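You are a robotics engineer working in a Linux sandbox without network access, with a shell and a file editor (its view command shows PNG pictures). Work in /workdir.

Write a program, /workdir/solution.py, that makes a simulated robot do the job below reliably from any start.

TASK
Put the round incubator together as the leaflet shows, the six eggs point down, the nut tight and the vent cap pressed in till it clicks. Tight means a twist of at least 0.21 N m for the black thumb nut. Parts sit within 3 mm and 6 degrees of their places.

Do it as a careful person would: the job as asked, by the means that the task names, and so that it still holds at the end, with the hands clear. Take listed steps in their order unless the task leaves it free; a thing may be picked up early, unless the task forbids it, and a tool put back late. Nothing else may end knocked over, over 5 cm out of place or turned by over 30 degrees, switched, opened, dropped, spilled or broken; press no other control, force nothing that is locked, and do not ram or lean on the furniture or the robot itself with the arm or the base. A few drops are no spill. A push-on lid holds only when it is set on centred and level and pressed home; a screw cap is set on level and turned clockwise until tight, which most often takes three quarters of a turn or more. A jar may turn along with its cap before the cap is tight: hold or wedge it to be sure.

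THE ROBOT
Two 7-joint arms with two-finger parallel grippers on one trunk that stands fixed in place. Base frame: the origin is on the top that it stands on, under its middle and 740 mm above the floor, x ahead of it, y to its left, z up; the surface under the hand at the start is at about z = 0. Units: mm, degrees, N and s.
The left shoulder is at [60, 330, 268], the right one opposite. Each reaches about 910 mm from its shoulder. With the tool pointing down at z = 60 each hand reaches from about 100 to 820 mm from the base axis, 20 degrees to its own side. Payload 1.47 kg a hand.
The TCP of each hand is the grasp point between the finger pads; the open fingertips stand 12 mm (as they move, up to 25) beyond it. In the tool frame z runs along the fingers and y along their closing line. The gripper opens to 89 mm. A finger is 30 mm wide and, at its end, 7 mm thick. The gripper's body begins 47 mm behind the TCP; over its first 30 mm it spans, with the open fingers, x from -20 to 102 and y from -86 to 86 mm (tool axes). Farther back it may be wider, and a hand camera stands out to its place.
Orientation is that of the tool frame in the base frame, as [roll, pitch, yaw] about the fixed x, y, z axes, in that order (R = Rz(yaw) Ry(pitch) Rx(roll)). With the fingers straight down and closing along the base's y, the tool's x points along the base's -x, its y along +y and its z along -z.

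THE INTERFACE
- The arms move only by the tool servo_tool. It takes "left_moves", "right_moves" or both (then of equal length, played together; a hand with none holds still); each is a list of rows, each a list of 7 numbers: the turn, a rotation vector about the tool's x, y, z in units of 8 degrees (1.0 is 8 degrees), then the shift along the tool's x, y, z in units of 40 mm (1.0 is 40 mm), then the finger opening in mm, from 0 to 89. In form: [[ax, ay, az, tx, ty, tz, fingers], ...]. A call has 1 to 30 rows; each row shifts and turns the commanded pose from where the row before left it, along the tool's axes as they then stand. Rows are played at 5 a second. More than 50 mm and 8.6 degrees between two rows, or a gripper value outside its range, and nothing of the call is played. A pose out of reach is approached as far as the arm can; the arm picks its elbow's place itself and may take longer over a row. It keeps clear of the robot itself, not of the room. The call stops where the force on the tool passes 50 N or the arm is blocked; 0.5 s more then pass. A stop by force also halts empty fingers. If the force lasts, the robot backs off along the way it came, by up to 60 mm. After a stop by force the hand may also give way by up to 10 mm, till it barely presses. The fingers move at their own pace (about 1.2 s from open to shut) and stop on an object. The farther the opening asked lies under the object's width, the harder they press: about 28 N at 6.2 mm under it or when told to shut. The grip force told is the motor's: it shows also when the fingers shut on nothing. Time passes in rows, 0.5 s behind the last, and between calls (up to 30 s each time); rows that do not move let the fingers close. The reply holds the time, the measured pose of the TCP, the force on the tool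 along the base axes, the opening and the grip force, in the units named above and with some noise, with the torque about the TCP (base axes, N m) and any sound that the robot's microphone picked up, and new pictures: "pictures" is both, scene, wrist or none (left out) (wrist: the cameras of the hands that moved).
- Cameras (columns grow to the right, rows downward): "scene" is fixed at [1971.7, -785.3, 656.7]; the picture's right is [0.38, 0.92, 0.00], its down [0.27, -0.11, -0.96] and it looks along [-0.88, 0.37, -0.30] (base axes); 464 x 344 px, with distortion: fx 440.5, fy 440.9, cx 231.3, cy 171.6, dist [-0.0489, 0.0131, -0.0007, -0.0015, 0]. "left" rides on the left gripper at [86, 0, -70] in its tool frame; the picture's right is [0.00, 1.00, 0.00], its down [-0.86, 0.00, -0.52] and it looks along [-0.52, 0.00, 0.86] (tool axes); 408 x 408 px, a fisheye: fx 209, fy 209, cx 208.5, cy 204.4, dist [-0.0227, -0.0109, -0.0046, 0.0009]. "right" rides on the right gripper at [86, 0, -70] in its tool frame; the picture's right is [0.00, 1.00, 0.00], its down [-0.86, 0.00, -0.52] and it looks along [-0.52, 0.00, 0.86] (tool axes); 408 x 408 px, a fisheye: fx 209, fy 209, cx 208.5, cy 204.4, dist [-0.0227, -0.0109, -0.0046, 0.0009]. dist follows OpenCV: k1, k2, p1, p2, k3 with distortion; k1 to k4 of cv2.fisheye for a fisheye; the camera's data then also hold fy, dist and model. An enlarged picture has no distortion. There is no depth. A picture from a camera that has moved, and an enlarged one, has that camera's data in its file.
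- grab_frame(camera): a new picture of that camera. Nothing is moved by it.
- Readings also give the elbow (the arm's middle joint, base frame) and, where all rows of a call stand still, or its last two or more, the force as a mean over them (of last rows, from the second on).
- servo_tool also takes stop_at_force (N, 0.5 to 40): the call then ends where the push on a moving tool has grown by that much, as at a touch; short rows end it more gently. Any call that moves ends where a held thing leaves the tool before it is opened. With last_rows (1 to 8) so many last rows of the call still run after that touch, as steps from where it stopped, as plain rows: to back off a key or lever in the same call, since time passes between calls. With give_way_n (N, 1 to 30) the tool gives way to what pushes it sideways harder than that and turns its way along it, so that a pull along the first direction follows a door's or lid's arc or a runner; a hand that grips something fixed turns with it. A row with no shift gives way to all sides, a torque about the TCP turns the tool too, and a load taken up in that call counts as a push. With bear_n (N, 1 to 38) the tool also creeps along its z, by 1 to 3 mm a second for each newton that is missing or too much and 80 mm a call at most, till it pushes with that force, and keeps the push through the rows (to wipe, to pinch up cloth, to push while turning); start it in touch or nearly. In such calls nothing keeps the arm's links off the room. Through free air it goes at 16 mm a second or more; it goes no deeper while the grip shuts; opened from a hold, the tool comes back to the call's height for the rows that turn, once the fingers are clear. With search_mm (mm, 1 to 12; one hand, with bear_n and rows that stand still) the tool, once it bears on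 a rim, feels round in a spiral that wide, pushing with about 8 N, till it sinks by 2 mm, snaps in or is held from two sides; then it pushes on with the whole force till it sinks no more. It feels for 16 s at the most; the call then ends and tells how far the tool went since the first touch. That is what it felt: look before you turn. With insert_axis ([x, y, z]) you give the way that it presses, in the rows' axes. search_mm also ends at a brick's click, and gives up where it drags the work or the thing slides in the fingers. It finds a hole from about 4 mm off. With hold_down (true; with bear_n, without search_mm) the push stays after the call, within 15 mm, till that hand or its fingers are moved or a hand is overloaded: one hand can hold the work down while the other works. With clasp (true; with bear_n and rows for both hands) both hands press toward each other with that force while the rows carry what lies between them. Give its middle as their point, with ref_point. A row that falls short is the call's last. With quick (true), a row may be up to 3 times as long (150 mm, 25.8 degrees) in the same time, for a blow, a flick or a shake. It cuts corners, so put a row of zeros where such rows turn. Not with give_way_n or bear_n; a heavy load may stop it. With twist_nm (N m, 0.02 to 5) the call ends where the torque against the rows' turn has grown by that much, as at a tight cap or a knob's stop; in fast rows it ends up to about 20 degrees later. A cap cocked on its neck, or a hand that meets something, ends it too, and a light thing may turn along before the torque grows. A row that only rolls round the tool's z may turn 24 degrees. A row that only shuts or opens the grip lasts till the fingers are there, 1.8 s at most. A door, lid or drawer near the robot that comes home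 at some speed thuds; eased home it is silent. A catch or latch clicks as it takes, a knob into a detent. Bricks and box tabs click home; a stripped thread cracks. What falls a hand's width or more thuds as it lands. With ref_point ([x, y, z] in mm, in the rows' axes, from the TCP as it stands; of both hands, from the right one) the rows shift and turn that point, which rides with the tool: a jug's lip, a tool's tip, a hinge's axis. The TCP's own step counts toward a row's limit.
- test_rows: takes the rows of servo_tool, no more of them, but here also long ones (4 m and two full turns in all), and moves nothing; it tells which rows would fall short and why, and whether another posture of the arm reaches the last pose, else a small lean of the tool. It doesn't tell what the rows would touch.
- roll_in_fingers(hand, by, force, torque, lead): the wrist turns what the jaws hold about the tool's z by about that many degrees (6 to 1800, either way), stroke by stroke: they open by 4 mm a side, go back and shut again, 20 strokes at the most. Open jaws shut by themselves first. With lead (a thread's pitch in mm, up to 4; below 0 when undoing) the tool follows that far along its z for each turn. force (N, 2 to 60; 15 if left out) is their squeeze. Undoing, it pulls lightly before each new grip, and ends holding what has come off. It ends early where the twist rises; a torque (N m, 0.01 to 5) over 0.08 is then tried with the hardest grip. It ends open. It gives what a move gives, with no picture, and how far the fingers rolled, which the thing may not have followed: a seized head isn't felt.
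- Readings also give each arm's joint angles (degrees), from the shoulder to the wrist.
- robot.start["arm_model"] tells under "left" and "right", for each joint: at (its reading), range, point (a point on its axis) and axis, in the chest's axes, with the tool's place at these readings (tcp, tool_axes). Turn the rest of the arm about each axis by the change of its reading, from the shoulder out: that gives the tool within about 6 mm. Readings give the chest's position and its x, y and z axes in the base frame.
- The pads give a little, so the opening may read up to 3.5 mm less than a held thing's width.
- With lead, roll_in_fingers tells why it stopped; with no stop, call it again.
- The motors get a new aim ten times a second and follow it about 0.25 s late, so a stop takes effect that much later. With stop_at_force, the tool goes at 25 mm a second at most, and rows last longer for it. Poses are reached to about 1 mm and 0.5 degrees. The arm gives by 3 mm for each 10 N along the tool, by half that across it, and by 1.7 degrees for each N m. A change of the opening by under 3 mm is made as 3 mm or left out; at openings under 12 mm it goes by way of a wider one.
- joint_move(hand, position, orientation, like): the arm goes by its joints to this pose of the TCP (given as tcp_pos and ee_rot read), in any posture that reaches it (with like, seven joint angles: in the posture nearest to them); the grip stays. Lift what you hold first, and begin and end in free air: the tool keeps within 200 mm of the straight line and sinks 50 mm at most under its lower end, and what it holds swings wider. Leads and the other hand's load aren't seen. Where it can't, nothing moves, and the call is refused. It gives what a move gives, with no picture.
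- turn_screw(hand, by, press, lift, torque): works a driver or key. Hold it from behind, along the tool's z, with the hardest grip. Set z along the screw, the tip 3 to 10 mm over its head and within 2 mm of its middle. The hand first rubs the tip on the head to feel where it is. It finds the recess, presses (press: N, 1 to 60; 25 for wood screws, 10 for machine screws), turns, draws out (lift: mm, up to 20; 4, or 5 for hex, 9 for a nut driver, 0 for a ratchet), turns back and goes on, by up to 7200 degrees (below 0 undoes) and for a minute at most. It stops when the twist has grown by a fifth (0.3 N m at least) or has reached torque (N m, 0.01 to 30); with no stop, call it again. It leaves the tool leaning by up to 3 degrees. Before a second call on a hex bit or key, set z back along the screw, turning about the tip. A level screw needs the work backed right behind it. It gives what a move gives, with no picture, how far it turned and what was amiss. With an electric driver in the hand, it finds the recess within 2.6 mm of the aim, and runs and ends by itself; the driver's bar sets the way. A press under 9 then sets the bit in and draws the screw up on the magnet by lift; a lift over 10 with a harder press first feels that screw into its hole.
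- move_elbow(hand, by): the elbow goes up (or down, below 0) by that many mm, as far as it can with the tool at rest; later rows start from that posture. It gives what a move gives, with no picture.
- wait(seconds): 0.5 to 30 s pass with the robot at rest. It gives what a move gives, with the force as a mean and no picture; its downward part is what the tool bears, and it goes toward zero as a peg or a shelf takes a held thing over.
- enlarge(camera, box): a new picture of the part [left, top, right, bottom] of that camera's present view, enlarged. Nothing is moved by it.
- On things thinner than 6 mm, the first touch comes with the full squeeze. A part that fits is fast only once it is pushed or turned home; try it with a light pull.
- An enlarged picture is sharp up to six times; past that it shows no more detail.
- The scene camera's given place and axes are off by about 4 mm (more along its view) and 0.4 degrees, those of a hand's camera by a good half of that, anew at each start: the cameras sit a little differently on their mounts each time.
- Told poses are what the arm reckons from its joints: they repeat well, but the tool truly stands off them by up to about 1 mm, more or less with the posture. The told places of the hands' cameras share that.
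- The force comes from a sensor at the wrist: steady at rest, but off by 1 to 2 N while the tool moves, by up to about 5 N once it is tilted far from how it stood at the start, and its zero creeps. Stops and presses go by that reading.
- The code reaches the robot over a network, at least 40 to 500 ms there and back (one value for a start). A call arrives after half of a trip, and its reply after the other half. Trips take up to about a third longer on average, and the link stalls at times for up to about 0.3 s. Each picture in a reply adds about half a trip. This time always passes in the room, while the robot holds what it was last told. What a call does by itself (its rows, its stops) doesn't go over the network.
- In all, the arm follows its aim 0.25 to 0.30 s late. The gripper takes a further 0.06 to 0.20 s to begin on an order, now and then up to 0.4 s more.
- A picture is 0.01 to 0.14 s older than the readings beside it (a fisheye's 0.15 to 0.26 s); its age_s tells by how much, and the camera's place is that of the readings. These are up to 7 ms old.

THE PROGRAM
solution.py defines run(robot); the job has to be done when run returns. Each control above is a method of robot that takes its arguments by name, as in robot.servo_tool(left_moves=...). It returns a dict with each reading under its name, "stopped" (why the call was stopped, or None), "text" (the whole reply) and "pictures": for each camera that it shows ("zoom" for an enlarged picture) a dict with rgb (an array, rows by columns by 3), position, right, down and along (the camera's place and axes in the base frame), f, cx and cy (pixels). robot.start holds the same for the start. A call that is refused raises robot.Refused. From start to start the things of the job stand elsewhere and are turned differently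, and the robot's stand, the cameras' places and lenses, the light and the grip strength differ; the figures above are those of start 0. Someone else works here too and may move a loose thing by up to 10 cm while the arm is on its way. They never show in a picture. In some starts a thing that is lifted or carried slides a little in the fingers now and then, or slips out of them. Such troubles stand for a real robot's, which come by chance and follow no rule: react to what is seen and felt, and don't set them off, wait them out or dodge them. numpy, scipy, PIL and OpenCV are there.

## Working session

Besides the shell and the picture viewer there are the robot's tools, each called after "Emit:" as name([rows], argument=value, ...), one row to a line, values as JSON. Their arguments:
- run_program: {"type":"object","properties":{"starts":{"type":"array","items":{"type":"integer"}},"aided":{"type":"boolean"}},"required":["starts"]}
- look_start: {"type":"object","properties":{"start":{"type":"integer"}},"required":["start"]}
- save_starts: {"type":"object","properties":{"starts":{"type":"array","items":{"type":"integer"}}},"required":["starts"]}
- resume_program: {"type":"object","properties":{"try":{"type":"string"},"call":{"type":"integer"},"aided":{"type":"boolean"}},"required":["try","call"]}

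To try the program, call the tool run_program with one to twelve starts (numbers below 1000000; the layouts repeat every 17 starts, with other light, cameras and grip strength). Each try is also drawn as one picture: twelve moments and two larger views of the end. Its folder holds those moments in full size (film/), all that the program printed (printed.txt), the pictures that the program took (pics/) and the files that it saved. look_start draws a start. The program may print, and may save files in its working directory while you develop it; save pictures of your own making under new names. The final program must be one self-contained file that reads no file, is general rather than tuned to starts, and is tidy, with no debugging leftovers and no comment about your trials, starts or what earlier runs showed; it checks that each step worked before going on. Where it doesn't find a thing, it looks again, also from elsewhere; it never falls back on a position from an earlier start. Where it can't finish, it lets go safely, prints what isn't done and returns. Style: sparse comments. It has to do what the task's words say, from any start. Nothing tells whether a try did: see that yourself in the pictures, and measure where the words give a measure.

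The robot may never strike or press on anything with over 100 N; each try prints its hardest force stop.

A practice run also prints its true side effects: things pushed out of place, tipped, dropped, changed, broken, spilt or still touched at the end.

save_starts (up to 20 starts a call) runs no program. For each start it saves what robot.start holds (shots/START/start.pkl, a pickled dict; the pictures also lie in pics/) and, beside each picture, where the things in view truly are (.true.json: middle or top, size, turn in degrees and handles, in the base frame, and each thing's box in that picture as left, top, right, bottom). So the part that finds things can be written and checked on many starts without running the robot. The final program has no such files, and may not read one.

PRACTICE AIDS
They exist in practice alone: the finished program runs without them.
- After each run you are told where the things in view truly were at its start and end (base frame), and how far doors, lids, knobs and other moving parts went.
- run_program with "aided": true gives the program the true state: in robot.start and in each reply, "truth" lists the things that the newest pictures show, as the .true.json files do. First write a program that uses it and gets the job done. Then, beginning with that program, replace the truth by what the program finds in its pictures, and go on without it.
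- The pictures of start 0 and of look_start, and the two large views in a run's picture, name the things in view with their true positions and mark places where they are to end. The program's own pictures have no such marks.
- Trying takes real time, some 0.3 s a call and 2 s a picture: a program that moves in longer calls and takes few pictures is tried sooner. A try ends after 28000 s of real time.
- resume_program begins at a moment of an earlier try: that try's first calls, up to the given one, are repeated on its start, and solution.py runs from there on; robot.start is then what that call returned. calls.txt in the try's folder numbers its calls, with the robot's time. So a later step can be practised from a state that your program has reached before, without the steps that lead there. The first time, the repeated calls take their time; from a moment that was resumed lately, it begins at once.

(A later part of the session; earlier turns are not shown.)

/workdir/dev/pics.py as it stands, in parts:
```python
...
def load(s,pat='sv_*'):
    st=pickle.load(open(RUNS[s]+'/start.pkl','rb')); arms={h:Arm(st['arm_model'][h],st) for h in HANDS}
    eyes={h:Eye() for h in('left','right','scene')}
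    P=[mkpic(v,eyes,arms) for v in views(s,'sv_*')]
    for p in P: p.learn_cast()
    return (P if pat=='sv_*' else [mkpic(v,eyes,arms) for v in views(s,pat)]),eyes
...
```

```bash
cd /workdir; cat src/80_bench.py dev/dbg.py dev/build.sh
```

```text
# ---------------------------------------------------------------- what is known of the table

def outlook(arm, inward, radius, lean):
    """A pose high over the table, at a bearing towards the other arm and a distance from the shoulder."""
    heading = -inward * np.sign(arm.shoulder[1])
    return shift(*(polar(radius, heading, HIGH) + arm.shoulder * (1, 1, 0))) @ pointing_down(heading, lean)


PARKED = (-10, 310, 0)
BERTH = 55          # how far the robot keeps its arms from each other
AIMS = ("mount", "stand up", "tip over", "set down")


class Bench:
    """The things on the table, and the plans for moving them."""

    def __init__(self, rig):
        self.rig = rig
        self.things, self.stand, self.table = [], None, None
        self.mistakes = []          # things as they were thought to lie where they were then not found

    def named(self, name):
        return [thing for thing in self.things if thing.name == name]

    def mounted(self, *names):
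        return [thing for name in names for thing in self.named(name) if thing.seat is not None]

    @property
    def base(self):
        return self.named("base")[0]

    def obstacles(self, hand, without=None):
        """What a hand has to avoid while the other one is parked."""
        other = self.rig.arms[HANDS[hand == "left"]]
        parked = outlook(other, *PARKED)
        body = np.vstack([other.link_balls(other.posture(parked)), placed(gripper_balls(89), parked)[-5:]])
        fixed = np.vstack([MAST, other.column + (0, 0, 0, 25, 0, 0, 0), balls_as_solids(body + (0, 0, 0, BERTH))])
        things = [thing for thing in self.things if thing is not without]
        return Obstacles(things, self.stand and self.stand.pose, fixed, self.rig.arms[hand].column)

    def blockers(self, thing, without=None):
        """The opaque solids around a thing."""
        solids = np.vstack([MAST[:8]] + [solids_of(other)[-1 if other.name == "dome" else 0:]
                                         for other in self.things if other not in (thing, without)])
        return solids[norm(solids[:, :2] - thing.pose[:2, 3]) < solids[:, 3] + thing.kind.radius + 80]

    def free_seats(self, thing):
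        return [seat for seat in SEATS[thing.name] if all(gap(seat, other.seat) > 20 for other in self.mounted(thing.name))]

    def free_places(self, thing):
        """Places on the bare table from where a hand can take the thing to the base, each with a cost."""
        radius = thing.kind.extent
        places = self.table.grid[::4, ::4][self.table.inside[::4, ::4] > max(radius + 35, 90)]
        handy = np.zeros(len(places), bool)
        for arm in self.rig.arms.values():
            if norm((self.base.pose[:3, 3] - arm.shoulder)[:2]) < 600:
                handy |= np.abs(norm((places - arm.shoulder)[:, :2]) - 450) < 190
        places = places[handy & (places[:, 0] > 180)]
        obstacles = self.obstacles("left", thing)
        room = obstacles.room(np.c_[places + (0, 0, 20), np.full(len(places), radius)], table=False)
        costs = (norm(places - thing.pose[:3, 3]) + norm(places - self.base.pose[:3, 3]) / 2) / 25 + 700 / np.clip(room, 1, 70)
        costs -= (thing.stance != "upright") * np.minimum(room, 130) / 8
        chosen = []
        for i in np.argsort(costs):
            if room[i] > 14 and len(chosen) < 14 and all(norm(places[i] - place) > 50 for _, place in chosen):
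                chosen.append((costs[i], places[i]))
        return chosen

    def goals(self, thing, aim):
        """The poses in which a thing is mounted, stood up, tipped over or set down turned by a quarter, and their costs."""
        if aim == "mount":
            angles = range(0, 360, 360 // (thing.kind.turns or 24))
            goals = [(self.base.pose @ seat @ turn(z=angle), gap(self.base.pose @ seat, thing.pose) / 60)
                     for seat in self.free_seats(thing) for angle in angles]
        else:
            ways = {"stand up": [np.eye(4)],
                    "tip over": [turn(y=90) @ turn(z=spin) for spin in range(0, 360, 15)] * (thing.stance == "upside down"),
                    "set down": [thing.pose] * (thing.stance != "upright")}[aim]
            stances = [(turn(z=angle) @ thing.kind.resting(way), (aim == "set down") * abs(wrapped(angle - 90)) / 20)
                       for way in ways for angle in range(0, 360, 15)]
            goals = [(shift(*place) @ stance, cost + extra) for cost, place in self.free_places(thing)
                     for stance, extra in stances]
        return [np.array(column) for column in zip(*goals)]

    def plan(self, things):
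        """A plan that mounts one of the things, or else sets it down so that it is easier to take; or None."""
        stages = ("mount", 25), ("stand up", 61), ("mount", 61), ("tip over", 145), ("set down", 180)
        for (aim, lean), thing in product(stages, sorted(things, key=lambda thing: gap(thing.pose, self.base.pose))):
            goals = self.goals(thing, aim)
            plan = goals and plan_move(self, thing, *goals, lean, aim == "mount")
            if plan:
                return plan
        return None

    def plan_onward(self, hand, thing, aims):
        """A plan for what the hand already holds."""
        arm, obstacles, tool = self.rig.arms[hand], self.obstacles(hand, thing), self.rig.tool(hand)
        for aim in aims:
            goals = self.goals(thing, aim)
            handy = goals and handy_goals(arm, obstacles, thing, tool, *goals)
            way = handy and way_to(arm, obstacles, thing, tool, self.rig.joints(hand), handy)
            if way:
                return Plan(thing, hand, inverse(thing.pose) @ tool, (), *way, aim == "mount")
        raise Trouble(f"no way onward with the {thing.name} was found")

    def stand_places(self, home=None):
        """Clear places for the leaflet's stand, the best first: close to home, or else well aside."""
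        start, aside = self.stand.pose, home is None
        faces = stand_points(30)[0]
        foot = apply(start, faces[faces[:, 2] < 3])
        hollows = foot[foot[:, 2] > 22] * (1, 1, 0)       # a part may be hidden here
        solids = np.vstack([solids_of(thing) for thing in self.things] + [MAST[:1]]
                           + [arm.column for arm in self.rig.arms.values()])

        def room(stand):
            return stand_distances(stand, solids[:, :3] * (1, 1, 0)) - solids[:, 3]

        home, places = levelled(start if aside else home), []
        for goal in around(home, 240, 20, range(-45, 46, 15)) if aside else around(home, 30, 10):
            depth, free = self.table.depth(apply(goal, faces)).min(), room(goal).min()
            if free > 12 and (depth > -35 or not aside) and all(
                    (room(between(start, goal, share)) > np.minimum(room(start) - 25, 0)).all() for share in (0.25, 0.5, 0.75)):
                comfort = 3 * min(free, 90) + 2 * min(depth, 0) + np.minimum(stand_distances(goal, hollows), 90).sum() / 4
                places.append((gap(goal, home) + norm(rotation_vector(inverse(home) @ goal)) - aside * comfort, goal))
        return [goal for _, goal in sorted(places, key=lambda place: place[0])]

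    def on_base(self, thing):
        return norm(thing.middle[:2] - self.base.pose[:2, 3]) < 92 + thing.kind.extent

    def examine(self, thing, pictures):
        """Finds out how a loose thing rests, and where exactly; gives the share of its edges that are met."""
        if self.on_base(thing):
            return fit(thing, pictures, tumbling(thing, 1.5, 3), (4, 3, 2, 1.5, 1, 0.7))
        wells = [apply(holder.pose, (*well, 0)) for holder in self.named("holder") for well in WELLS]
        if thing.name == "egg" and any(norm(well[:2] - thing.middle[:2]) < 16 for well in wells):
            return match_in_well(thing, pictures)
        return match_on_table(thing, pictures)

    def book(self, thing):
        """Notes a thing as mounted if it sits in one of its seats."""
        for seat in self.free_seats(thing):
            if norm(apply(self.base.pose @ seat, thing.kind.middle) - thing.middle) < 4 and tilt_of(thing.pose) < 5.5:
                thing.seat, thing.pose = seat, self.base.pose @ seat

    def follow(self, reference):
        """Moves the base and all that is mounted on it along with one of these parts."""
        base = reference.pose @ inverse(reference.seat)
        for thing in self.mounted(*KINDS):
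            thing.pose = upward(base, -base[2, 3]) @ thing.seat

    def sightings(self, name, views, others, count, rotation=np.eye(3), **region):
        """The likeliest things of a kind that the views show beside the others."""
        found = []
        for score, place in spots(name, views, self.table, others, count=count + 2, **region):
            if score > 0.35:
                thing = Thing(name, pose(rotation, place))
                score += match(thing, views, turned=True)
                score -= 0.15 * sum(old.name == name and gap(old.pose, thing.pose) < 12 for old in self.mistakes)
                found.append((score, thing))
        return [thing for score, thing in sorted(found, key=lambda pair: -pair[0])[:count] if score > 0.8]

    def take_stock(self, pictures):
        """Finds the stand and all that is not mounted yet in views of the whole table."""
        self.table = Table(pictures)
        self.stand = find_stand(pictures, self.table, self.stand)
        views = [picture.without(self.stand) for picture in pictures]
        self.things = [thing for thing in self.things if thing.seat is not None]
        for name, count in COUNTS.items():
            if missing := count - len(self.named(name)):
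                self.things += self.sightings(name, views, self.things, missing)
            if name == "dome":
                self.things += filter(None, [find_holder(views, self.table, self.things)])

    def refine(self, pictures):
        """Measures everything in the same views again, now that the cameras are known better."""
        if self.stand:
            fit_stand(self.stand, pictures)
        views = [picture.without(self.stand) for picture in pictures]
        for thing in self.things:
            if thing.name == "egg":
                self.examine(thing, views)
            elif thing.name not in ("base", "holder"):
                match(thing, views)

    def find_base(self, pictures):
        """Looks for the base around its last place, by its uppermost large part; gives whether it was found."""
        top = self.mounted("base", "carousel", "dome")[-1]
        views = [picture.without(self.stand) for picture in pictures]
        for seen in self.sightings(top.name, views, [], 1, top.pose[:3, :3], centre=top.pose[:3, 3], reach=190):
            top.pose = seen.pose
            self.follow(top)
            return True
        return False

    def find_on_table(self, thing, picture):
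        """Looks for a thing around its last place; gives whether it was found."""
        views, others = [picture.without(self.stand)], [other for other in self.things if other is not thing]
        for seen in self.sightings(thing.name, views, others, 1, centre=thing.middle * (1, 1, 0), reach=190):
            if not self.on_base(seen) and self.examine(seen, views) > 0.45:
                thing.pose, thing.refused = seen.pose, thing.refused * int(gap(thing.pose, seen.pose) < 5)
                return True
        return False

    def find_on_base(self, thing, pictures):
        """Looks for a thing that may have fallen onto the base; gives whether it was found."""
        wide = [picture for picture in pictures if picture.wide]
        others = [other for other in self.named(thing.name) if other is not thing]
        score, place = max((spots(thing.name, wide, self.table, others, (*self.base.pose[:2, 3], level), 150, 1)[0]
                            for level in range(0, 140, 6)), key=lambda spot: spot[0])
        seen = Thing(thing.name, shift(*place))
        for picture in pictures:
            picture.blockers = self.blockers(seen, thing)
        if score < 0.35 or match_any_way(seen, pictures) < 0.45:
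            return False
        thing.pose = seen.pose
        self.book(thing)
        return True


# ---- practice-only logging
import pickle as _pk, time as _time, traceback as _tb
np.set_printoptions(precision=2, suppress=True, linewidth=220, legacy='1.25')
_LOG = open('log.txt', 'w'); _S = dict(n=0, truth={}, t=0, pic=0)
def _log(*a): print(f"{_S['t']:6.1f} #{_S['n']}", *a, file=_LOG, flush=True)
def _ps(m): return f"{m[:3,3].round(1)} tilt {tilt_of(m):.1f} yaw {bearing(m[:,0]):.1f}"
def _wrap(cls, name, after):
    old = getattr(cls, name)
    def new(self, *a, **k):
        try: r = old(self, *a, **k)
        except Trouble as e:
            if not hasattr(e, 'logged'): _log('!!', name, e)
            e.logged = 1; raise
        after(self, r, *a, **k); return r
    setattr(cls, name, new)
def _call(self, r, control, **k):
    _S['n'] += 1; _S['t'] = r.get('t', _S['t'])
    if r.get('stopped') or r.get('heard'): _log('   ', control, {x: y for x, y in k.items() if 'moves' not in x}, 'stopped:', str(r.get('stopped')).split('; the commanded')[0].replace('the force on the tool changed by as much as was asked', 'touch'), 'heard:', r.get('heard'))
    if 'fall short' in r.get('text', ''): _log('    test', r['text'][:200])
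    for cam, p in (r.get('pictures') or {}).items():
        _S['pic'] += 1
        d = dict(p, hand=k.get('camera'), name=f"{_S['n']:04d}", state={x: y for x, y in self.readings.items() if x not in ('pictures', 'text', 'arm_model')})
        _pk.dump(d, open(f"p{_S['n']:04d}.pkl", 'wb'))
    for t in r.get('truth') or ():
        seen = _S['truth'].setdefault(t['name'], [])
        key = (np.array(t['centre']), t['tilt'])
        if not any(norm(key[0] - c) < 2.5 and abs(key[1] - a) < 2 for c, a in seen):
            if _S['pic'] > 12: _log('      truth', t['name'], t['centre'], 'tilt', t['tilt'], 'yaw', t['yaw'])
            seen.append(key)
_wrap(Rig, 'call', _call)
_fit = fit
def fit(thing, pictures, *a, **k):
    m = _fit(thing, pictures, *a, **k); _S['met'] = m; _S.setdefault('mets', []).append(m); return m
_examine = Bench.examine
def _ex(s, thing, pictures):
    before = thing.pose; m = _examine(s, thing, pictures)
    if len(pictures) < 7: _log('  examine', len(pictures), thing.name, round(m, 2), _ps(thing.pose), 'moved', (thing.pose - before)[:3, 3])
    return m
Bench.examine = _ex
_any = match_any_way
def match_any_way(thing, pictures):
    before = thing.middle; m = _any(thing, pictures); _log('  any_way', thing.name, round(m, 2), 'from', before, 'middle', thing.middle, _ps(thing.pose)); return m
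_wrap(Bench, 'book', lambda s, r, t: _log('  book', t.name, t.seat is not None))
_wrap(Bench, 'find_base', lambda s, r, *a: _log('  find_base', r, _ps(s.base.pose)))
_wrap(Bench, 'find_on_table', lambda s, r, t, *a: _log('  find_on_table', t.name, r, _ps(t.pose)))
def _fob(s, t, pictures):
    _pk.dump(dict(name=t.name, pose=t.pose, things=[(x.name, x.pose, x.seat) for x in s.things]), open(f"b{_S['n']:04d}.pkl", 'wb'))
    r = _fob0(s, t, pictures); _log('  find_on_base', t.name, r, _ps(t.pose)); return r
_fob0 = Bench.find_on_base; Bench.find_on_base = _fob
_wrap(Bench, 'take_stock', lambda s, r, *a: _log('stock', [(t.name, t.pose[:2, 3].round().tolist(), round(tilt_of(t.pose))) for t in s.things], s.stand and _ps(s.stand.pose)))
_wrap(Bench, 'plan', lambda s, p, *a: _log('!! no plan', [(t.name, t.middle) for t in a[0]]) if not p else _log('PLAN', p.thing.name, p.hand, _ps(p.thing.pose), 'lean', round(float(lean_of(p.thing.pose @ p.grasp))), 'heading', round(heading_of(p.thing.pose @ p.grasp)), '->', _ps(p.goal), 'final' if p.final else 'relay'))
_wrap(Job, 'calibrate', lambda s, r, h: _log('calibrate', h, np.array(_S['mets'][-3:]), s.rig.eyes[h].mount, _ps(s.bench.base.pose)))
_wrap(Job, 'take', lambda s, r, p: _log('  take', r, s.rig.width(p.hand), s.rig.read(p.hand, 'grip_force')))
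_me = Job.measure
def _measure(s, hand, thing, *a, **k):
    _S['mets'] = []
    try: r = _me(s, hand, thing, *a, **k)
    except Trouble: _log('  measure FAILED', thing.name, np.array(_S['mets'])); raise
    _log('  measure', thing.name, np.array(_S['mets']), _ps(r), 'moved', (r - thing.pose)[:3, 3]); return r
Job.measure = _measure
_hold = Job.check_hold
def _check_hold(s):
    hand, thing = s.load; before = s.held; _S['mets'] = []
    try: _hold(s)
    finally: _log('  hold', np.array(_S['mets']), np.r_[apply(s.held, thing.kind.middle) - apply(before, thing.kind.middle), rotation_vector(s.held @ inverse(before))], 'width', s.rig.width(hand))
Job.check_hold = _check_hold
_wrap(Job, 'lower', lambda s, r, g, *a: _log('  lower', (s.rig.tool(s.load[0]) @ s.held - g)[:3, 3], s.rig.read(s.load[0], 'wrist_force')))
#_wrap(Job, 'feel_in', lambda s, r, g, *a: _log('  feel_in', (s.rig.tool(s.load[0]) @ s.held - g)[:3, 3], s.rig.read(s.load[0], 'wrist_force')))
_wrap(Job, 'tighten', lambda s, r, *a: _log('  tighten', r))
_wrap(Job, 'press_home', lambda s, r, *a: _log('  pressed'))
_wrap(Job, 'find_again', lambda s, r, h, t: _log('  find_again', t.name, _ps(t.pose)))
_psm = plan_stand_move
def plan_stand_move(b, g):
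    p = _psm(b, g); _log('STAND', len(g), _ps(b.stand.pose), p and (p.hand, p.grasp[:3, 3], round(float(lean_of(b.stand.pose @ p.grasp))), _ps(p.goal))); return p
_wrap(Job, 'move_stand', lambda *a: 0)
_wrap(Job, 'mount', lambda *a: 0)
_wrap(Job, 'recover', lambda *a: 0)
_wrap(Bench, 'plan_onward', lambda s, p, *a: _log('  ONWARD', _ps(p.goal), 'final' if p.final else 'relay'))
_cu = Job.close_up
def _close_up(s, hand, thing, *a):
    p = _cu(s, hand, thing, *a)
    _pk.dump(dict(name=thing.name, pose=thing.pose, why='/'.join(f.name for f in _tb.extract_stack()[-6:-1] if f.name[0] != '_' and f.name != 'new'), things=[(t.name, t.pose, t.seat) for t in s.bench.things], mount=s.rig.eyes[hand].mount, stand=s.bench.stand and s.bench.stand.pose), open(f"c{_S['n']:04d}.pkl", 'wb'))
    return p
Job.close_up = _close_up
_run = run
def run(robot):
    _pk.dump(dict(robot.start), open('start.pkl', 'wb'))
    t0 = _time.time()
    try: _run(robot)
    except Exception: _log(_tb.format_exc()); print(_tb.format_exc()[-300:])
    _log('END real', round(_time.time() - t0))
_wrap(Bench, 'refine', lambda s, r, *a: _log('refined', [(t.name, t.pose[:2, 3].round().tolist(), round(tilt_of(t.pose))) for t in s.things], s.stand and _ps(s.stand.pose)))
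#!/bin/bash
# usage: build.sh [extra files]  -> solution.py
cd /workdir; cat src/[1-9]*.py "$@" > solution.py
```

```bash
cd /workdir; cat src/40_pictures.py src/45_fitting.py
```

```text
# ---------------------------------------------------------------- pictures

WOOD = np.array([0.30, -0.31])      # the table's log(red / green) and log(blue / green) in neutral light


@dataclass
class Eye:
    """What has been learnt about one camera."""
    mount: np.ndarray = field(default_factory=lambda: np.zeros(6))
    casts: list = field(default_factory=list)


def ramp(value, none, full):
    return np.clip((value - none) / (full - none), 0, 1)


class Lens:
    """Where a camera stands and how it projects."""

    def __init__(self, data, eye, tool):
        self.data, self.eye, self.tool = data, eye, tool
        self.told = pose(np.array([data["right"], data["down"], data["along"]]).T, data["position"])

    def frame(self, mount=None):
        mount = self.eye.mount if mount is None else mount
        return nudged(self.told, (np.reshape(mount, (2, 3)) @ self.tool[:3, :3].T).ravel())

    def project(self, points, mount=None):
        data = self.data
        x, y, z = np.moveaxis(apply(inverse(self.frame(mount)), points), -1, 0)
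        off_axis = np.maximum(np.hypot(x, y), 1e-6)
        angle = np.arctan2(off_axis, z)
        if data.get("model") == "fisheye":
            angle = np.minimum(angle, 1.4)
            radius = angle * np.polyval([*data["dist"][::-1], 1], angle ** 2)
        else:
            radius = np.tan(np.minimum(angle, 1.2))
            if data.get("dist") is not None:
                radius = radius * np.polyval([*data["dist"][1::-1], 1], np.minimum(radius, 1) ** 2)
        scale = radius / off_axis
        return np.stack([data["cx"] + data["f"] * x * scale, data["cy"] + data.get("fy", data["f"]) * y * scale], -1)

    def scale(self, points):
        """Pixels to the millimetre."""
        return self.data["f"] / norm(points - self.told[:3, 3])


class Picture(Lens):
    def __init__(self, data, eye, tool):
        super().__init__(data, eye, tool)
        rgb = data["rgb"].astype(np.float32)
        self.wide = data.get("dist") is not None
        self.image = cv2.GaussianBlur(rgb, (0, 0), 0.8)
        red, green, blue = cv2.split(np.log(cv2.GaussianBlur(rgb, (0, 0), 1.0 if self.wide else 1.8) + 4))
        self.chroma, self.light = np.dstack([red - green, blue - green]), green
        self.clear = np.ones(green.shape, np.uint8)
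        if data.get("model") == "fisheye":
            rows, columns = np.indices(green.shape)
            self.clear[np.hypot(columns - data["cx"], rows - data["cy"]) > 218] = 0
        self.shares, self.slopes = {}, {}
        self.blockers = ()          # solids that may stand between the camera and what is looked for

    def hide(self, points, margin=0):
        """Marks the picture of a convex body as not to be used."""
        ahead = points[apply(inverse(self.told), points)[:, 2] > 5]
        if len(ahead) > 2:
            hull = cv2.convexHull(np.round(self.project(ahead)).astype(np.int32))
            cv2.fillConvexPoly(self.clear, hull, 0)
            cv2.polylines(self.clear, [hull], True, 0, 1 + 2 * int(margin * self.scale(ahead).mean()))

    def hide_balls(self, balls):
        for ball in balls[norm(balls[:, :3] - self.told[:3, 3]) > balls[:, 3] + 5]:
            self.hide(ball[:3] + ball[3] * SPHERE)

    def hide_gripper(self, tool, opening):
        tip, half = fingertip(opening), opening / 2
        for side in (-1, 1):
            for x, y, z in ((15, 7.5, (0, 22, 45)), (8, 13.5, (11, 25, 45))):
                self.hide(apply(tool, list(product((-x, x), (side * half, side * (half + y)), tip - np.array(z)))), 1.2)
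        self.hide_balls(placed(gripper_balls(opening), tool)[gripper_balls(opening)[:, 3] > 6])
        self.hide(apply(tool, list(product((0, 22), np.linspace(-42, 42, 7), (-47, -58, -70)))), 1)

    def hide_solids(self, solids):
        for x, y, _, radius, bottom, top, _ in solids:
            self.hide(np.vstack([polar(radius, np.arange(0, 360, 30), z) + (x, y, 0) for z in (bottom, top)]))

    def without(self, stand):
        """The same picture with the leaflet's stand hidden."""
        other = copy(self)
        other.clear = self.clear.copy()
        across = np.linspace(-STAND_HALF_WIDTH, STAND_HALF_WIDTH, 7)
        for end, sides in product(STAND[1:], zip(across, across[1:])) if stand else ():
            other.hide(apply(stand.pose, [(x, *yz) for x in sides for yz in np.linspace(STAND[0], end, 5)]), 3)
        return other

    def sample(self, image, pixels):
        rows = pixels.astype(np.float32).reshape((-1,) + pixels.shape[-2:])
        values = cv2.remap(image.astype(np.float32, copy=False), rows, None, cv2.INTER_LINEAR)
        return values.reshape(pixels.shape[:-1] + image.shape[2:])

    def edge_strength(self, pixels, normals, colour=None, spread=1):
        """How sharply the picture, or its share of a colour, changes along the normals; 0 where it is hidden."""
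        if (colour, spread) not in self.slopes:
            image = self.image if colour is None else 100 * cv2.GaussianBlur(self.share(colour), (0, 0), 1.2)[..., None]
            down, right = np.gradient(image, axis=(0, 1))
            slopes = np.dstack([(right * right).sum(2), 2 * (right * down).sum(2), (down * down).sum(2)])
            self.slopes[colour, spread] = cv2.blur(slopes, (spread, spread))
        slopes = self.sample(self.slopes[colour, spread] * self.clear[..., None], pixels)
        x, y = normals[..., 0], normals[..., 1]
        return np.sqrt(np.abs(slopes[..., 0] * x * x + slopes[..., 1] * x * y + slopes[..., 2] * y * y))

    def learn_cast(self):
        """Notes how the table's colour comes out in this camera."""
        pixels = self.project(plane((100, -300), (800, 300), 10, 0))
        chroma = self.sample(self.chroma, pixels)[self.sample(self.clear, pixels) > 0]
        wood = chroma[norm(chroma - WOOD) < 0.2]
        if len(wood) > 400:
            self.eye.casts.append(np.median(wood, 0) - WOOD)

    def share(self, colour):
        """How well each pixel fits a colour, from 0 to 1."""
        if colour not in self.shares:
            u, v = np.moveaxis(self.chroma - (np.median(self.eye.casts, 0) if self.eye.casts else 0), -1, 0)
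            wood = ramp(u, 0.11, 0.17) * ramp(v, -0.08, -0.15) * ramp(v, -0.6, -0.5) * ramp(u + v, 0.24, 0.16)
            lit = self.light[(wood > 0.5) & (self.clear > 0)]
            light = self.light - (np.median(lit) if len(lit) > 500 else 4.5)
            neutral = ramp(np.abs(u), 0.18, 0.1) * ramp(np.abs(v + 0.04), 0.26, 0.18)
            self.shares = {name: share.astype(np.float32) for name, share in {
                "wood": wood,
                "table": wood * ramp(u, 0.19, 0.24),
                "ground": np.maximum(wood, ramp(u, -0.04, -0.1) * ramp(v, -0.25, -0.35) * ramp(v - u, 0, -0.1)),
                "blue": ramp(v - 0.3 * u, 0.1, 0.22) * ramp(u, 0, -0.1) * ramp(v, 0.04, 0.12),
                "teal": ramp(u, -0.16, -0.32) * ramp(v, 0.12, 0.04) * ramp(v - u, 0, 0.12),
                "orange": ramp(v, -0.46, -0.62) * ramp(u, 0.2, 0.3),
                "red": ramp(u + v, 0.16, 0.32) * ramp(u, 0.2, 0.3),
                "egg": ramp(u, -0.04, -0.11) * ramp(u, -0.36, -0.28) * ramp(np.abs(v + 0.02), 0.2, 0.13)
                * ramp(light, -0.35, -0.1),
                "black": ramp(u - v, 0.4, 0.2) * ramp(np.abs(u), 0.25, 0.15) * ramp(v, 0.25, 0.15)
                * ramp(light, 0.25, 0),
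                "pale": neutral * ramp(light, -0.5, -0.2),
            }.items()}
        return self.shares[colour]


SPHERE = np.vstack([polar(np.cos(e), np.arange(0, 360, 45), np.sin(e)) for e in np.linspace(-1.2, 1.2, 5)])


def plane(low, high, step, z):
    x, y = np.meshgrid(np.arange(low[0], high[0], step), np.arange(low[1], high[1], step), indexing="ij")
    return np.dstack([x, y, np.full(x.shape, z)]).astype(float)


def disc(radius):
    size = np.arange(-np.ceil(radius), np.ceil(radius) + 1)
    return ramp(np.hypot(*np.meshgrid(size, size)), radius + 0.5, radius - 0.5).astype(np.float32)


def band(inner, outer):
    kernel = disc(outer)
    if inner > 0:
        kernel -= np.pad(disc(inner), (len(kernel) - len(disc(inner))) // 2)
    return kernel / kernel.sum()



# ---------------------------------------------------------------- fitting shapes to edges

def polygon(radius, z):
    """The corners of a round part's section."""
    return polar(radius, np.linspace(0, 360, 32 if radius > 50 else 24, endpoint=False), z)


def rim_marks(radius, z, x, y):
    corners = polygon(radius, z) + (x, y, 0)
    sides, count = np.roll(corners, -1, 0) - corners, 1 + int(radius / 20)
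    return np.vstack([np.c_[corners + sides * (i + 0.5) / count, sides] for i in range(count)])


def silhouette(kind, camera, count):
    """Points around a body as it is seen from the camera's place, with their tangents."""
    body = np.vstack([polygon(*section) for section in kind.outline])
    along, *across = np.linalg.svd([kind.middle - camera])[2]
    flat = (body - camera) @ np.transpose(across) / ((body - camera) @ along)[:, None]
    corners = cv2.convexHull((1000 * flat).astype(np.float32), returnPoints=False).ravel()
    corners = np.r_[corners, corners[0]]
    way = np.r_[0, np.cumsum(norm(np.diff(flat[corners], axis=0)))]
    points, ahead, behind = (
        np.transpose([np.interp((np.arange(count) + lead) / count * way[-1] % way[-1], way, axis)
                      for axis in body[corners].T]) for lead in (0, 0.3, -0.3))
    rays = (points - camera) / norm(points - camera)[:, None]
    return np.c_[points, ahead - behind - rays * ((ahead - behind) * rays).sum(1, keepdims=True)]


def stand_marks(camera):
    """The edges of the leaflet's stand that its board does not hide from the camera's place."""
    marks, (front, top, _) = stand_points(15)[1], STAND
    board = inverse(shift(0, *front) @ turn(x=bearing(top - front)))
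    points, camera = apply(board, marks[:, :3]), apply(board, camera)
    if camera[2] < 0:
        return marks[norm(points[:, 1:]) > 1]
    x, y, _ = (points + (camera - points) * points[:, 2:] / (points[:, 2:] - camera[2])).T
    return marks[(points[:, 2] > -1) | (np.abs(x) > STAND_HALF_WIDTH) | (y > norm(top - front))]


def marks_of(thing, picture):
    """The edges that a thing should show in a picture: rows of a point and its tangent, in the thing's frame."""
    camera = apply(inverse(thing.pose), picture.told[:3, 3])
    if thing.name == "stand":
        return stand_marks(camera)
    kind = thing.kind
    marks = [silhouette(kind, camera, 64 if kind.radius < 50 else 120)] if kind.outline else []
    marks = np.vstack(marks + [rim_marks(*rim) for rim in kind.rims if camera[2] > rim[1]] + [np.empty((0, 6))])
    rays = (camera - marks[:, :3]) / norm(camera - marks[:, :3])[:, None]
    along = marks[:, None, :3] + rays[:, None] * np.cumsum(np.linspace(2.5, 7, 22))[:, None]
    seen = np.ones(len(marks), bool)
    if thing.name == "cap":
        seen &= solid_distances(np.array(kind.solids), marks[:, :3]).min(1) < 0.7
    if kind.turns:
        seen &= solid_distances(np.array(kind.solids), along).min((1, 2)) > -1
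    if len(picture.blockers):
        seen &= solid_distances(picture.blockers, apply(thing.pose, along)).min((1, 2)) > 0.5
    return marks[seen] if seen.any() else marks[:1]


def drawn(marks, poses, lens):
    """Where marks fall in a picture, and their normals there."""
    pixels = lens.project(apply(poses, marks[:, :3]))
    tangents = lens.project(apply(poses, marks[:, :3] + 0.01 * marks[:, 3:])) - pixels
    return pixels, tangents[..., ::-1] * (1, -1) / np.maximum(norm(tangents), 1e-9)[..., None]


def around(start, reach, step, turns=(0,), axes=np.eye(4)):
    """Poses shifted about in the plane of the first two axes, and turned about the third."""
    span = step * np.arange(-(reach // step), reach // step + 1)
    shifts = np.array(list(product(span, span))) @ axes[:3, :2].T
    poses = np.repeat([nudged(start, np.r_[0, 0, 0, angle * axes[:3, 2]]) for angle in turns], len(shifts), 0)
    poses[:, :3, 3] += np.tile(shifts, (len(turns), 1))
    return poses


def search(thing, pictures, reach, step, turns=(0,), axes=np.eye(4), colour=None):
    """Gives a thing the pose around its present one that lies best on the pictures' edges."""
    poses, score = around(thing.pose, reach, step, turns, axes), 0
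    for picture in pictures:
        spread = 1 + 2 * int(step * picture.scale(thing.middle) / 2)
        strength = picture.edge_strength(*drawn(marks_of(thing, picture), poses, picture), colour, spread)
        score = score + (strength / (strength + 10)).mean(1)
    thing.pose = poses[np.argmax(score)]


def nearest_edges(picture, pixels, normals, reach, colour):
    """How far along each normal the edge lies, and whether there is one."""
    offsets = np.arange(-np.ceil(reach) - 1, np.ceil(reach) + 1.1, 0.5)
    along = pixels[:, None] + normals[:, None] * offsets[:, None]
    profile = cv2.GaussianBlur(picture.edge_strength(along, normals[:, None], colour), (5, 1), 1.2)
    before, here, after = profile[:, :-2], profile[:, 1:-1], profile[:, 2:]
    peaks = here * (here >= before) * (here > after) * np.exp(-(offsets[1:-1] / reach) ** 2)
    best = np.arange(len(pixels)), np.argmax(peaks, 1)
    fine = 0.25 * (before - after)[best] / np.minimum((before - 2 * here + after)[best], -1e-6)
    clear = picture.sample(picture.clear, along).min(1) > 0.5
    return offsets[1:-1][best[1]] + fine, clear & (peaks[best] > 0) & (here[best] > 3), clear


def freedoms(x=0.0, y=0.0, z=0.0, roll=0.0, pitch=0.0, yaw=0.0, axes=np.eye(4), pivot=(0, 0, 0)):
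    """The ways in which a pose may change, each as large as is usual; the pivot is given from its origin."""
    sizes = np.diag([x, y, z, roll, pitch, yaw])
    changes = sizes[sizes.any(1)] @ np.kron(np.eye(2), axes[:3, :3].T)
    changes[:, :3] += np.cross(pivot, np.radians(changes[:, 3:]))
    return changes


def tumbling(thing, shifted, tilted):
    """The freedoms of a thing that may lie any way."""
    return freedoms(shifted, shifted, shifted, tilted, tilted, 3 * bool(thing.kind.turns), thing.pose,
                    thing.middle - thing.pose[:3, 3])


def fit(thing, pictures, freedom, reaches=(2.5, 1.5, 1.0, 0.7), colour=None, calibrate=False):
    """Moves a thing, and with calibrate the camera on its mount, onto the edges; gives the share that it meets."""
    mounting = freedoms(2.5, 2.5, 2.5, 0.3, 0.3, 0.3)
    start, count = thing.pose, len(freedom)
    values = np.zeros(count + 6 * calibrate)
    if calibrate:
        values[count:] = pictures[0].eye.mount / np.diag(mounting)

    def misses(values):
        moved = nudged(start, values[:count] @ freedom)
        mount = values[count:] @ mounting if calibrate else None
        return np.concatenate([((picture.project(apply(moved, points), mount) - edges) * normals).sum(1)
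                               for picture, points, edges, normals in matches])

    for reach in reaches:
        matches, widths, expected = [], [], 0
        for picture in pictures:
            marks = marks_of(thing, picture)
            pixels, normals = drawn(marks, thing.pose, picture)
            width = max(1.5, reach * picture.scale(thing.pose[:3, 3]))
            offsets, found, clear = nearest_edges(picture, pixels, normals, width, colour)
            if found.any():
                matches.append((picture, marks[found, :3], (pixels + normals * offsets[:, None])[found], normals[found]))
                widths += [width] * found.sum()
            expected += clear.sum()
        if len(widths) < 12:
            return 0.0
        widths, miss = np.array(widths), misses(values)
        slopes = np.transpose([(misses(values + 0.01 * unit) - miss) / 0.01 for unit in np.eye(len(values))])
        change = np.zeros(len(values))
        for _ in range(8):
            weights = 0.3 / (0.15 + (0.3 * widths) ** 2 * (0.3 + ((miss + slopes @ change) / (0.3 * widths)) ** 2))
            change = -np.linalg.solve(slopes.T * weights @ slopes + np.eye(len(values)), slopes.T * weights @ miss + values)
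        values = values + change
        thing.pose = nudged(start, values[:count] @ freedom)
        if calibrate:
            pictures[0].eye.mount = values[count:] @ mounting
    return float(np.exp(-(misses(values) / (0.6 * widths)) ** 2).sum() / max(expected, 30))
```

```bash
cd /workdir; cat src/50_finding.py; grep -n "roll_in_fingers" -A3 runs/049_start171/calls.txt | head -40
```

```text
# ---------------------------------------------------------------- finding things

class Table:
    """Where the table top reaches, and where it has been seen bare."""
    STEP = 5

    def __init__(self, pictures):
        self.grid = plane((-300, -1000), (1400, 1000), self.STEP, 0)
        views = sum(p.sample(p.share("table") * p.clear, p.project(self.grid)) > 0.6 for p in pictures)
        bare = cv2.morphologyEx(np.uint8(views >= 2), cv2.MORPH_OPEN, np.ones((7, 7)))
        _, patches, sizes, _ = cv2.connectedComponentsWithStats(bare)
        if len(sizes) < 2:
            raise Trouble("the table is not in sight")
        top = np.zeros_like(bare)
        cv2.fillConvexPoly(top, cv2.convexHull(cv2.findNonZero(np.uint8(patches == 1 + np.argmax(sizes[1:, 4])))), 1)
        self.bare = views >= 1
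        inward, outward = (cv2.distanceTransform(area, cv2.DIST_L2, 5) for area in (top, 1 - top))
        self.inside = self.STEP * (inward - outward)

    def depth(self, points):
        """How far inside the edge the points lie."""
        cells = np.round((points[..., :2] - self.grid[0, 0, :2]) / self.STEP).astype(int)
        cells = np.clip(cells, 0, np.array(self.inside.shape) - 1)
        return self.inside[cells[..., 0], cells[..., 1]]


def stand_points(spacing):
    """Points on the stand's board and foot, and rows of a point and its tangent along their edges."""
    across = np.linspace(-STAND_HALF_WIDTH, STAND_HALF_WIDTH, round(420 / spacing) + 1)
    faces, edges = [], []
    for end in STAND[1:]:
        side = np.linspace(STAND[0], end, round(norm(end - STAND[0]) / spacing) + 1)
        along = np.r_[0, end - STAND[0]] / norm(end - STAND[0])
        faces += [(x, *yz) for x in across for yz in side]
        edges += [(x, *yz, *along) for x in across[[0, -1]] for yz in side[1:-1]]
        edges += [(x, *yz, 1, 0, 0) for x in across[1:-1] for yz in side[[0, -1]]]
    return np.array(faces), np.array(edges)


def fit_stand(stand, pictures):
    """Fits the stand with its lowest corner on the table; gives a score for the edges that are met."""
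    shares = []
    for reaches, colour in ((7, 6), "ground"), ((8, 6, 5), None), ((5, 4), None):
        stand.pose = upward(stand.pose, -apply(stand.pose, stand_points(50)[0])[:, 2].min())
        shares.append(fit(stand, pictures, freedoms(5, 5, 0, 2, 2, 2), reaches, colour))
    return shares[0] / 2 + shares[2]


def find_stand(pictures, table, last=None):
    """The leaflet's stand: it is pale, has long straight edges, and no ground shows through it."""
    step, rim, brush = 3 * table.STEP, 20, np.ones((5, 5))
    cells = np.array([table.grid[::3, ::3] + (0, 0, z) for z in range(0, 330, step)])
    through = pale = border = 0
    for picture in pictures:
        ground, sheet = (cv2.morphologyEx(np.uint8(picture.share(colour) * picture.clear > 0.5), cv2.MORPH_OPEN, brush)
                         for colour in ("ground", "pale"))
        off_edge = cv2.distanceTransform(1 - (cv2.dilate(ground, brush) & cv2.dilate(sheet, brush)), cv2.DIST_L2, 3)
        pixels, scale = picture.project(cells), picture.scale(cells)
        through = through + (picture.sample(cv2.distanceTransform(ground, cv2.DIST_L2, 3), pixels) > 12 * scale)
        pale = pale + picture.sample(sheet, pixels)
        border = border + (picture.sample(99 - off_edge, pixels) > 99 - 8 * scale)
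    solid = np.float32(np.minimum(pale, 3) / 6 - np.minimum(through, 2))
    border = np.float32(np.minimum(border, 5) / 5 * (through == 0))
    places = cells[0, rim:-rim, rim:-rim]
    beyond = table.depth(places) < -40

    def gathered(volume, points):
        steps = np.clip(np.round(points / step).astype(int), (-rim, -rim, 0), (rim, rim, len(volume) - 1))
        return sum(volume[z, rim + x:, rim + y:][:len(places), :places.shape[1]] for x, y, z in steps) / len(steps)

    faces, edges = stand_points(50)
    guesses = []
    for roll, heading in product((0, 10, -10, 60, 75, 90, 120, -99), range(0, 360, 6)):
        turned = turn(z=heading) @ turn(x=roll)
        turned[2, 3] = -apply(turned, faces)[:, 2].min()
        score = gathered(solid, apply(turned, faces)) + gathered(border, apply(turned, edges[:, :3])) - 9 * beyond
        place = places[np.unravel_index(np.argmax(score), score.shape)]
        guesses.append((score.max() - abs(roll) / 1000, Thing("stand", shift(*place) @ turned)))

    def refined(guess):
        score, stand = guess
        fit(stand, pictures, freedoms(15, 15, 3, 3, 2, 4), (20, 14, 10, 7), "ground")
        return fit_stand(stand, pictures) + 0.3 * score

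    guesses = sorted(guesses, key=lambda guess: -guess[0])[:10]
    score, stand = max(guesses + [(guesses[0][0], copy(last))] * bool(last), key=refined)
    return stand if score > 0.45 else None


def find_holder(pictures, table, others):
    """The egg holder: a pale plate with six wells."""
    pale = sum(p.sample(p.share("pale") * p.clear, p.project(table.grid + (0, 0, 10))) for p in pictures)
    covered = np.float32(np.minimum(pale, 3) / 3 * (table.inside > 0) - table.bare)
    for other in others:
        covered[norm(table.grid - other.pose[:3, 3]) < other.kind.radius] = 0
    best = (0.3, None)
    for heading in range(0, 180, 5):
        local = apply(turn(z=-heading), plane((-120, -120), (121, 121), table.STEP, 0))
        plate = np.float32((np.abs(local[..., :2]) < (98, 64)).all(-1))
        score = cv2.filter2D(covered, -1, plate / plate.sum())
        if score.max() > best[0]:
            place = table.grid[np.unravel_index(np.argmax(score), score.shape)]
            best = score.max(), Thing("holder", shift(*place) @ turn(z=heading))
    if best[1]:
        search(best[1], pictures, 12, 3, (-6, -3, 0, 3, 6))
        fit(best[1], pictures, freedoms(4, 4, yaw=3), (3, 2))
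    return best[1]


def spots(name, pictures, table, others, centre=(490, 0, 0), reach=760, count=4):
    """The likeliest places where a kind of thing stands beside the others, as (score, position), best first."""
    kind = KINDS[name]
    step = 2.0 if reach < 200 and kind.radius < 50 else 4.0
    height = {"carousel": 14, "dome": 90}.get(name, kind.middle[2])
    grid = plane(np.subtract(centre, reach), np.add(centre, reach), step, centre[2] + height)
    core = band(17 * (name == "dome") / step, (1 if kind.radius > 23 else 0.8) * kind.radius / step)
    halo = band((kind.radius + 6) / step, (kind.radius + 16) / step)
    hits, bare = [], []
    for picture in pictures:
        pixels = picture.project(grid)
        clear = picture.sample(picture.clear, pixels)
        colour, wood = (picture.sample(picture.share(colour), pixels) * clear for colour in (kind.colour, "wood"))
        beside = clear - wood if name == "nut" else colour
        hits.append(cv2.filter2D(colour, -1, core) / np.maximum(cv2.filter2D(clear, -1, core), 0.7)
                    - cv2.filter2D(beside, -1, halo) / np.maximum(cv2.filter2D(clear, -1, halo), 0.3) / 2)
        bare.append(cv2.filter2D(wood, -1, core))
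    best = min(3, (len(pictures) + 1) // 2)
    score = np.sort(hits, 0)[-best:].mean(0) - np.sort(bare, 0)[-best:].mean(0) - 9 * (table.depth(grid) < 0)
    for other in others:
        if other.name != "holder" or name != "egg":
            for x, y, _, radius, *_ in solids_of(other):
                score[np.hypot(grid[..., 0] - x, grid[..., 1] - y) < radius + kind.radius - 12] = -9
    found = []
    for _ in range(count):
        cell = np.unravel_index(np.argmax(score), score.shape)
        found.append((float(score[cell]), np.r_[grid[cell][:2], centre[2]]))
        score[norm(grid - grid[cell]) < 1.6 * kind.radius] = -9
    return found


def best_views(thing, pictures, count=5):
    def worth(picture):
        pixels = picture.project(thing.middle + thing.kind.radius * SPHERE)
        return picture.sample(picture.clear, pixels).mean() ** 2 * picture.scale(thing.middle)
    return sorted(pictures, key=worth)[-count:]


def match(thing, pictures, reach=9, turned=False):
    """Fits a thing that is about where it is thought to be, at its known height; gives the share of its edges that are met."""
    pictures, kind, level = best_views(thing, pictures), thing.kind, thing.pose[2, 3]
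    if turned and kind.turns:
        search(thing, pictures, 40, 4, colour=kind.colour)
        search(thing, pictures, reach, 3, np.arange(-180 / kind.turns, 180 / kind.turns, 3))
    yaw = 3 * bool(kind.turns)
    search(thing, pictures, reach, 3, colour=kind.colour)
    fit(thing, pictures, freedoms(4, 4, yaw=yaw), (5, 3), kind.colour)
    search(thing, pictures, 6.5, np.clip(2 / pictures[-1].scale(thing.middle), 0.8, 3))
    met = fit(thing, pictures, freedoms(4, 4, 0.6, yaw=yaw))
    thing.pose = upward(thing.pose, level - thing.pose[2, 3])
    if turned and thing.name == "base":
        def panel(base):
            points = apply(base, [(110, y, 40) for y in (-20, 0, 20)])
            return sum(p.sample(p.share("teal"), p.project(points)).sum() for p in pictures)
        thing.pose = max((thing.pose @ turn(z=angle) for angle in (0, 120, 240)), key=panel)
    return met


def best_of(thing, starts, judge):
    """Gives a thing the best pose that is reached from one of the starts, without spinning it about its axis."""
    trials = [Thing(thing.name, start) for start in starts]
    met, best = max(((judge(trial), trial.pose) for trial in trials), key=lambda pair: pair[0])
    thing.pose = best if thing.kind.turns else best @ turn(z=bearing((inverse(best) @ thing.pose)[:, 0]))
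    return met


def match_on_table(thing, pictures):
    """Finds out whether a thing stands, lies or is upside down, and where exactly."""
    kind, place, pictures = thing.kind, thing.middle[:2], best_views(thing, pictures)

    def judge(trial):
        met = match(trial, pictures)
        if trial.stance == "lying":
            rolling = freedoms(2, 2, 0.6, 0, 1.5, 20, turn(z=bearing(trial.pose[:, 2])), trial.middle - trial.pose[:3, 3])
            met = fit(trial, pictures, rolling, (4, 3, 2, 1.5, 1, 0.7, 0.7))
            trial.pose = kind.resting(trial.pose, *trial.middle[:2])
            met -= abs(tilt_of(trial.pose) - kind.lies[0]) / 250
        return met - 0.07 * (trial.stance != "upright") - 0.04 * (len(marks_of(trial, pictures[-1])) <= 64)

    starts, close = [kind.resting(levelled(thing.pose), *place)], not pictures[-1].wide
    if kind.lies and not (close and match(Thing(thing.name, starts[0]), pictures) > 0.8):
        starts += [kind.resting(turn(z=angle) @ turn(y=tilt), *place) for angle in range(0, 360, 45) for tilt in kind.lies]
        starts += [kind.resting(turn(x=180), *place)] * close
    return best_of(thing, starts, judge)


def match_in_well(thing, pictures):
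    """Finds out where an egg stands in the holder, and how it leans."""
    pictures = best_views(thing, pictures)

    def judge(trial):
        match(trial, pictures)
        return fit(trial, pictures, freedoms(2, 2, 0.5, 7, 7, pivot=trial.kind.middle), (3, 2.5, 2, 1.5, 1, 0.7, 0.7))

    return best_of(thing, [shift(*thing.middle[:2], 4)], judge)


def match_any_way(thing, pictures):
    """Finds out from several sides how a thing lies whose middle is about known."""
    kind, pictures = thing.kind, best_views(thing, pictures)
    tilts = (45, 90, 135, 170) if kind.lies else (10,)

    def judge(trial):
        if kind.turns:
            search(trial, pictures, 12, 4, np.arange(0, 360 / kind.turns, 5), trial.pose)
        fit(trial, pictures, tumbling(trial, 4, 10), (7, 5, 3), kind.colour)
        return fit(trial, pictures, tumbling(trial, 3, 8), (3, 2.5, 2, 1.5, 1, 0.7)) - tilt_of(trial.pose) / 3000

    return best_of(thing, [shift(*thing.middle) @ turn(z=heading) @ turn(y=tilt) @ shift(*-kind.middle)
                           for tilt, heading in [(0, 0), *product(tilts, range(0, 360, 45))]], judge)
244:244 472.9 s roll_in_fingers
245:245 525.3 s roll_in_fingers
246:246 586.9 s roll_in_fingers
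247-247 588.0 s servo_tool
248-248 589.7 s servo_tool
249-249 591.2 s servo_tool
```

```bash
cd /workdir; python - <<'E'
import pickle,glob
fs=sorted(glob.glob('runs/049_start171/p*.pkl'))
d=pickle.load(open(fs[-1],'rb'))
print({k:(v if k!='truth' else '...') for k,v in d['state'].items()})
E
dev/build.sh dev/dbg.py
```

```text
{'stopped': None, 't': 776.0, 'left_tcp_pos': [365.3, 384.0, 400.0], 'left_ee_rot': [-180.0, 0.1, 10.0], 'left_wrist_force': [0.3, -0.7, 0.5], 'left_ft_torque': [0.12, 0.05, 0.01], 'left_gripper_width': 88.8, 'left_grip_force': 0.0, 'left_joint angles': [-9.4, -30.3, -0.4, 116.6, -0.2, 93.8, 0.3], 'left_elbow': [-41.1, 314.1, 548.0], 'right_tcp_pos': [365.1, -384.0, 400.5], 'right_ee_rot': [-179.9, 0.0, -9.9], 'right_wrist_force': [0.3, -0.2, 0.4], 'right_ft_torque': [0.05, 0.05, 0.0], 'right_gripper_width': 88.4, 'right_grip_force': 0.0, 'right_joint angles': [-9.6, -30.4, -0.4, 116.6, -0.1, 93.8, 0.0], 'right_elbow': [-41.0, -313.0, 547.0], 'chest position': [0.0, -0.0, 268.1], 'chest axes': [[1.0, 0.0, 0.0], [0.0, 1.0, 0.0], [0.0, 0.0, 1.0]], 'truth': '...', "left joints allow a turn about the tool's z of": [260.0, -260.0], "right joints allow a turn about the tool's z of": [260.0, -260.0], 'left_mean force': [0.3, -0.54, 0.51], 'right_mean force': [0.37, -0.19, 0.32], 'taken': '', 'every row is in reach': '', '2.14 times; it has an f, cx and cy of its own': '', '2.13 times; it has an f, cx and cy of its own': '', 'stopped in row 9 (right hand)': "the force on the tool changed by as much as was asked; the commanded pose now lies on the row's line, as far along as the tool got", '3.76 times; it has an f, cx and cy of its own': '', '2.30 times; it has an f, cx and cy of its own': '', '2.31 times; it has an f, cx and cy of its own': '', '1.63 times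; it has an f, cx and cy of its own': '', 'stopped in row 6 (right hand)': "the force on the tool changed by as much as was asked; the commanded pose now lies on the row's line, as far along as the tool got", '3.72 times; it has an f, cx and cy of its own': '', '3.71 times; it has an f, cx and cy of its own': '', '2.28 times; it has an f, cx and cy of its own': '', '1.62 times; it has an f, cx and cy of its own': '', 'stopped in row 7 (left hand)': "the force on the tool changed by as much as was asked; the commanded pose now lies on the row's line, as far along as the tool got", '2.29 times; it has an f, cx and cy of its own': '', '1.52 times; it has an f, cx and cy of its own': '', 'stopped in row 6 (left hand)': "the force on the tool changed by as much as was asked; the commanded pose now lies on the row's line, as far along as the tool got", '3.80 times; it has an f, cx and cy of its own': '', '0.99 times; it has an f, cx and cy of its own': '', '2.08 times; it has an f, cx and cy of its own': '', 'stopped in row 13 (right hand)': "the force on the tool changed by as much as was asked; the commanded pose now lies on the row's line, as far along as the tool got", '1.71 times; it has an f, cx and cy of its own': '', '4.26 times; it has an f, cx and cy of its own': '', '2.66 times; it has an f, cx and cy of its own': '', '2.67 times; it has an f, cx and cy of its own': '', '1.44 times; it has an f, cx and cy of its own': '', '4.25 times; it has an f, cx and cy of its own': '', '3.66 times; it has an f, cx and cy of its own': '', 'fingers rolled': 371.0, 'strokes': 4, '3.67 times; it has an f, cx and cy of its own': '', '3.65 times; it has an f, cx and cy of its own': '', '3.69 times; it has an f, cx and cy of its own': ''}
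```

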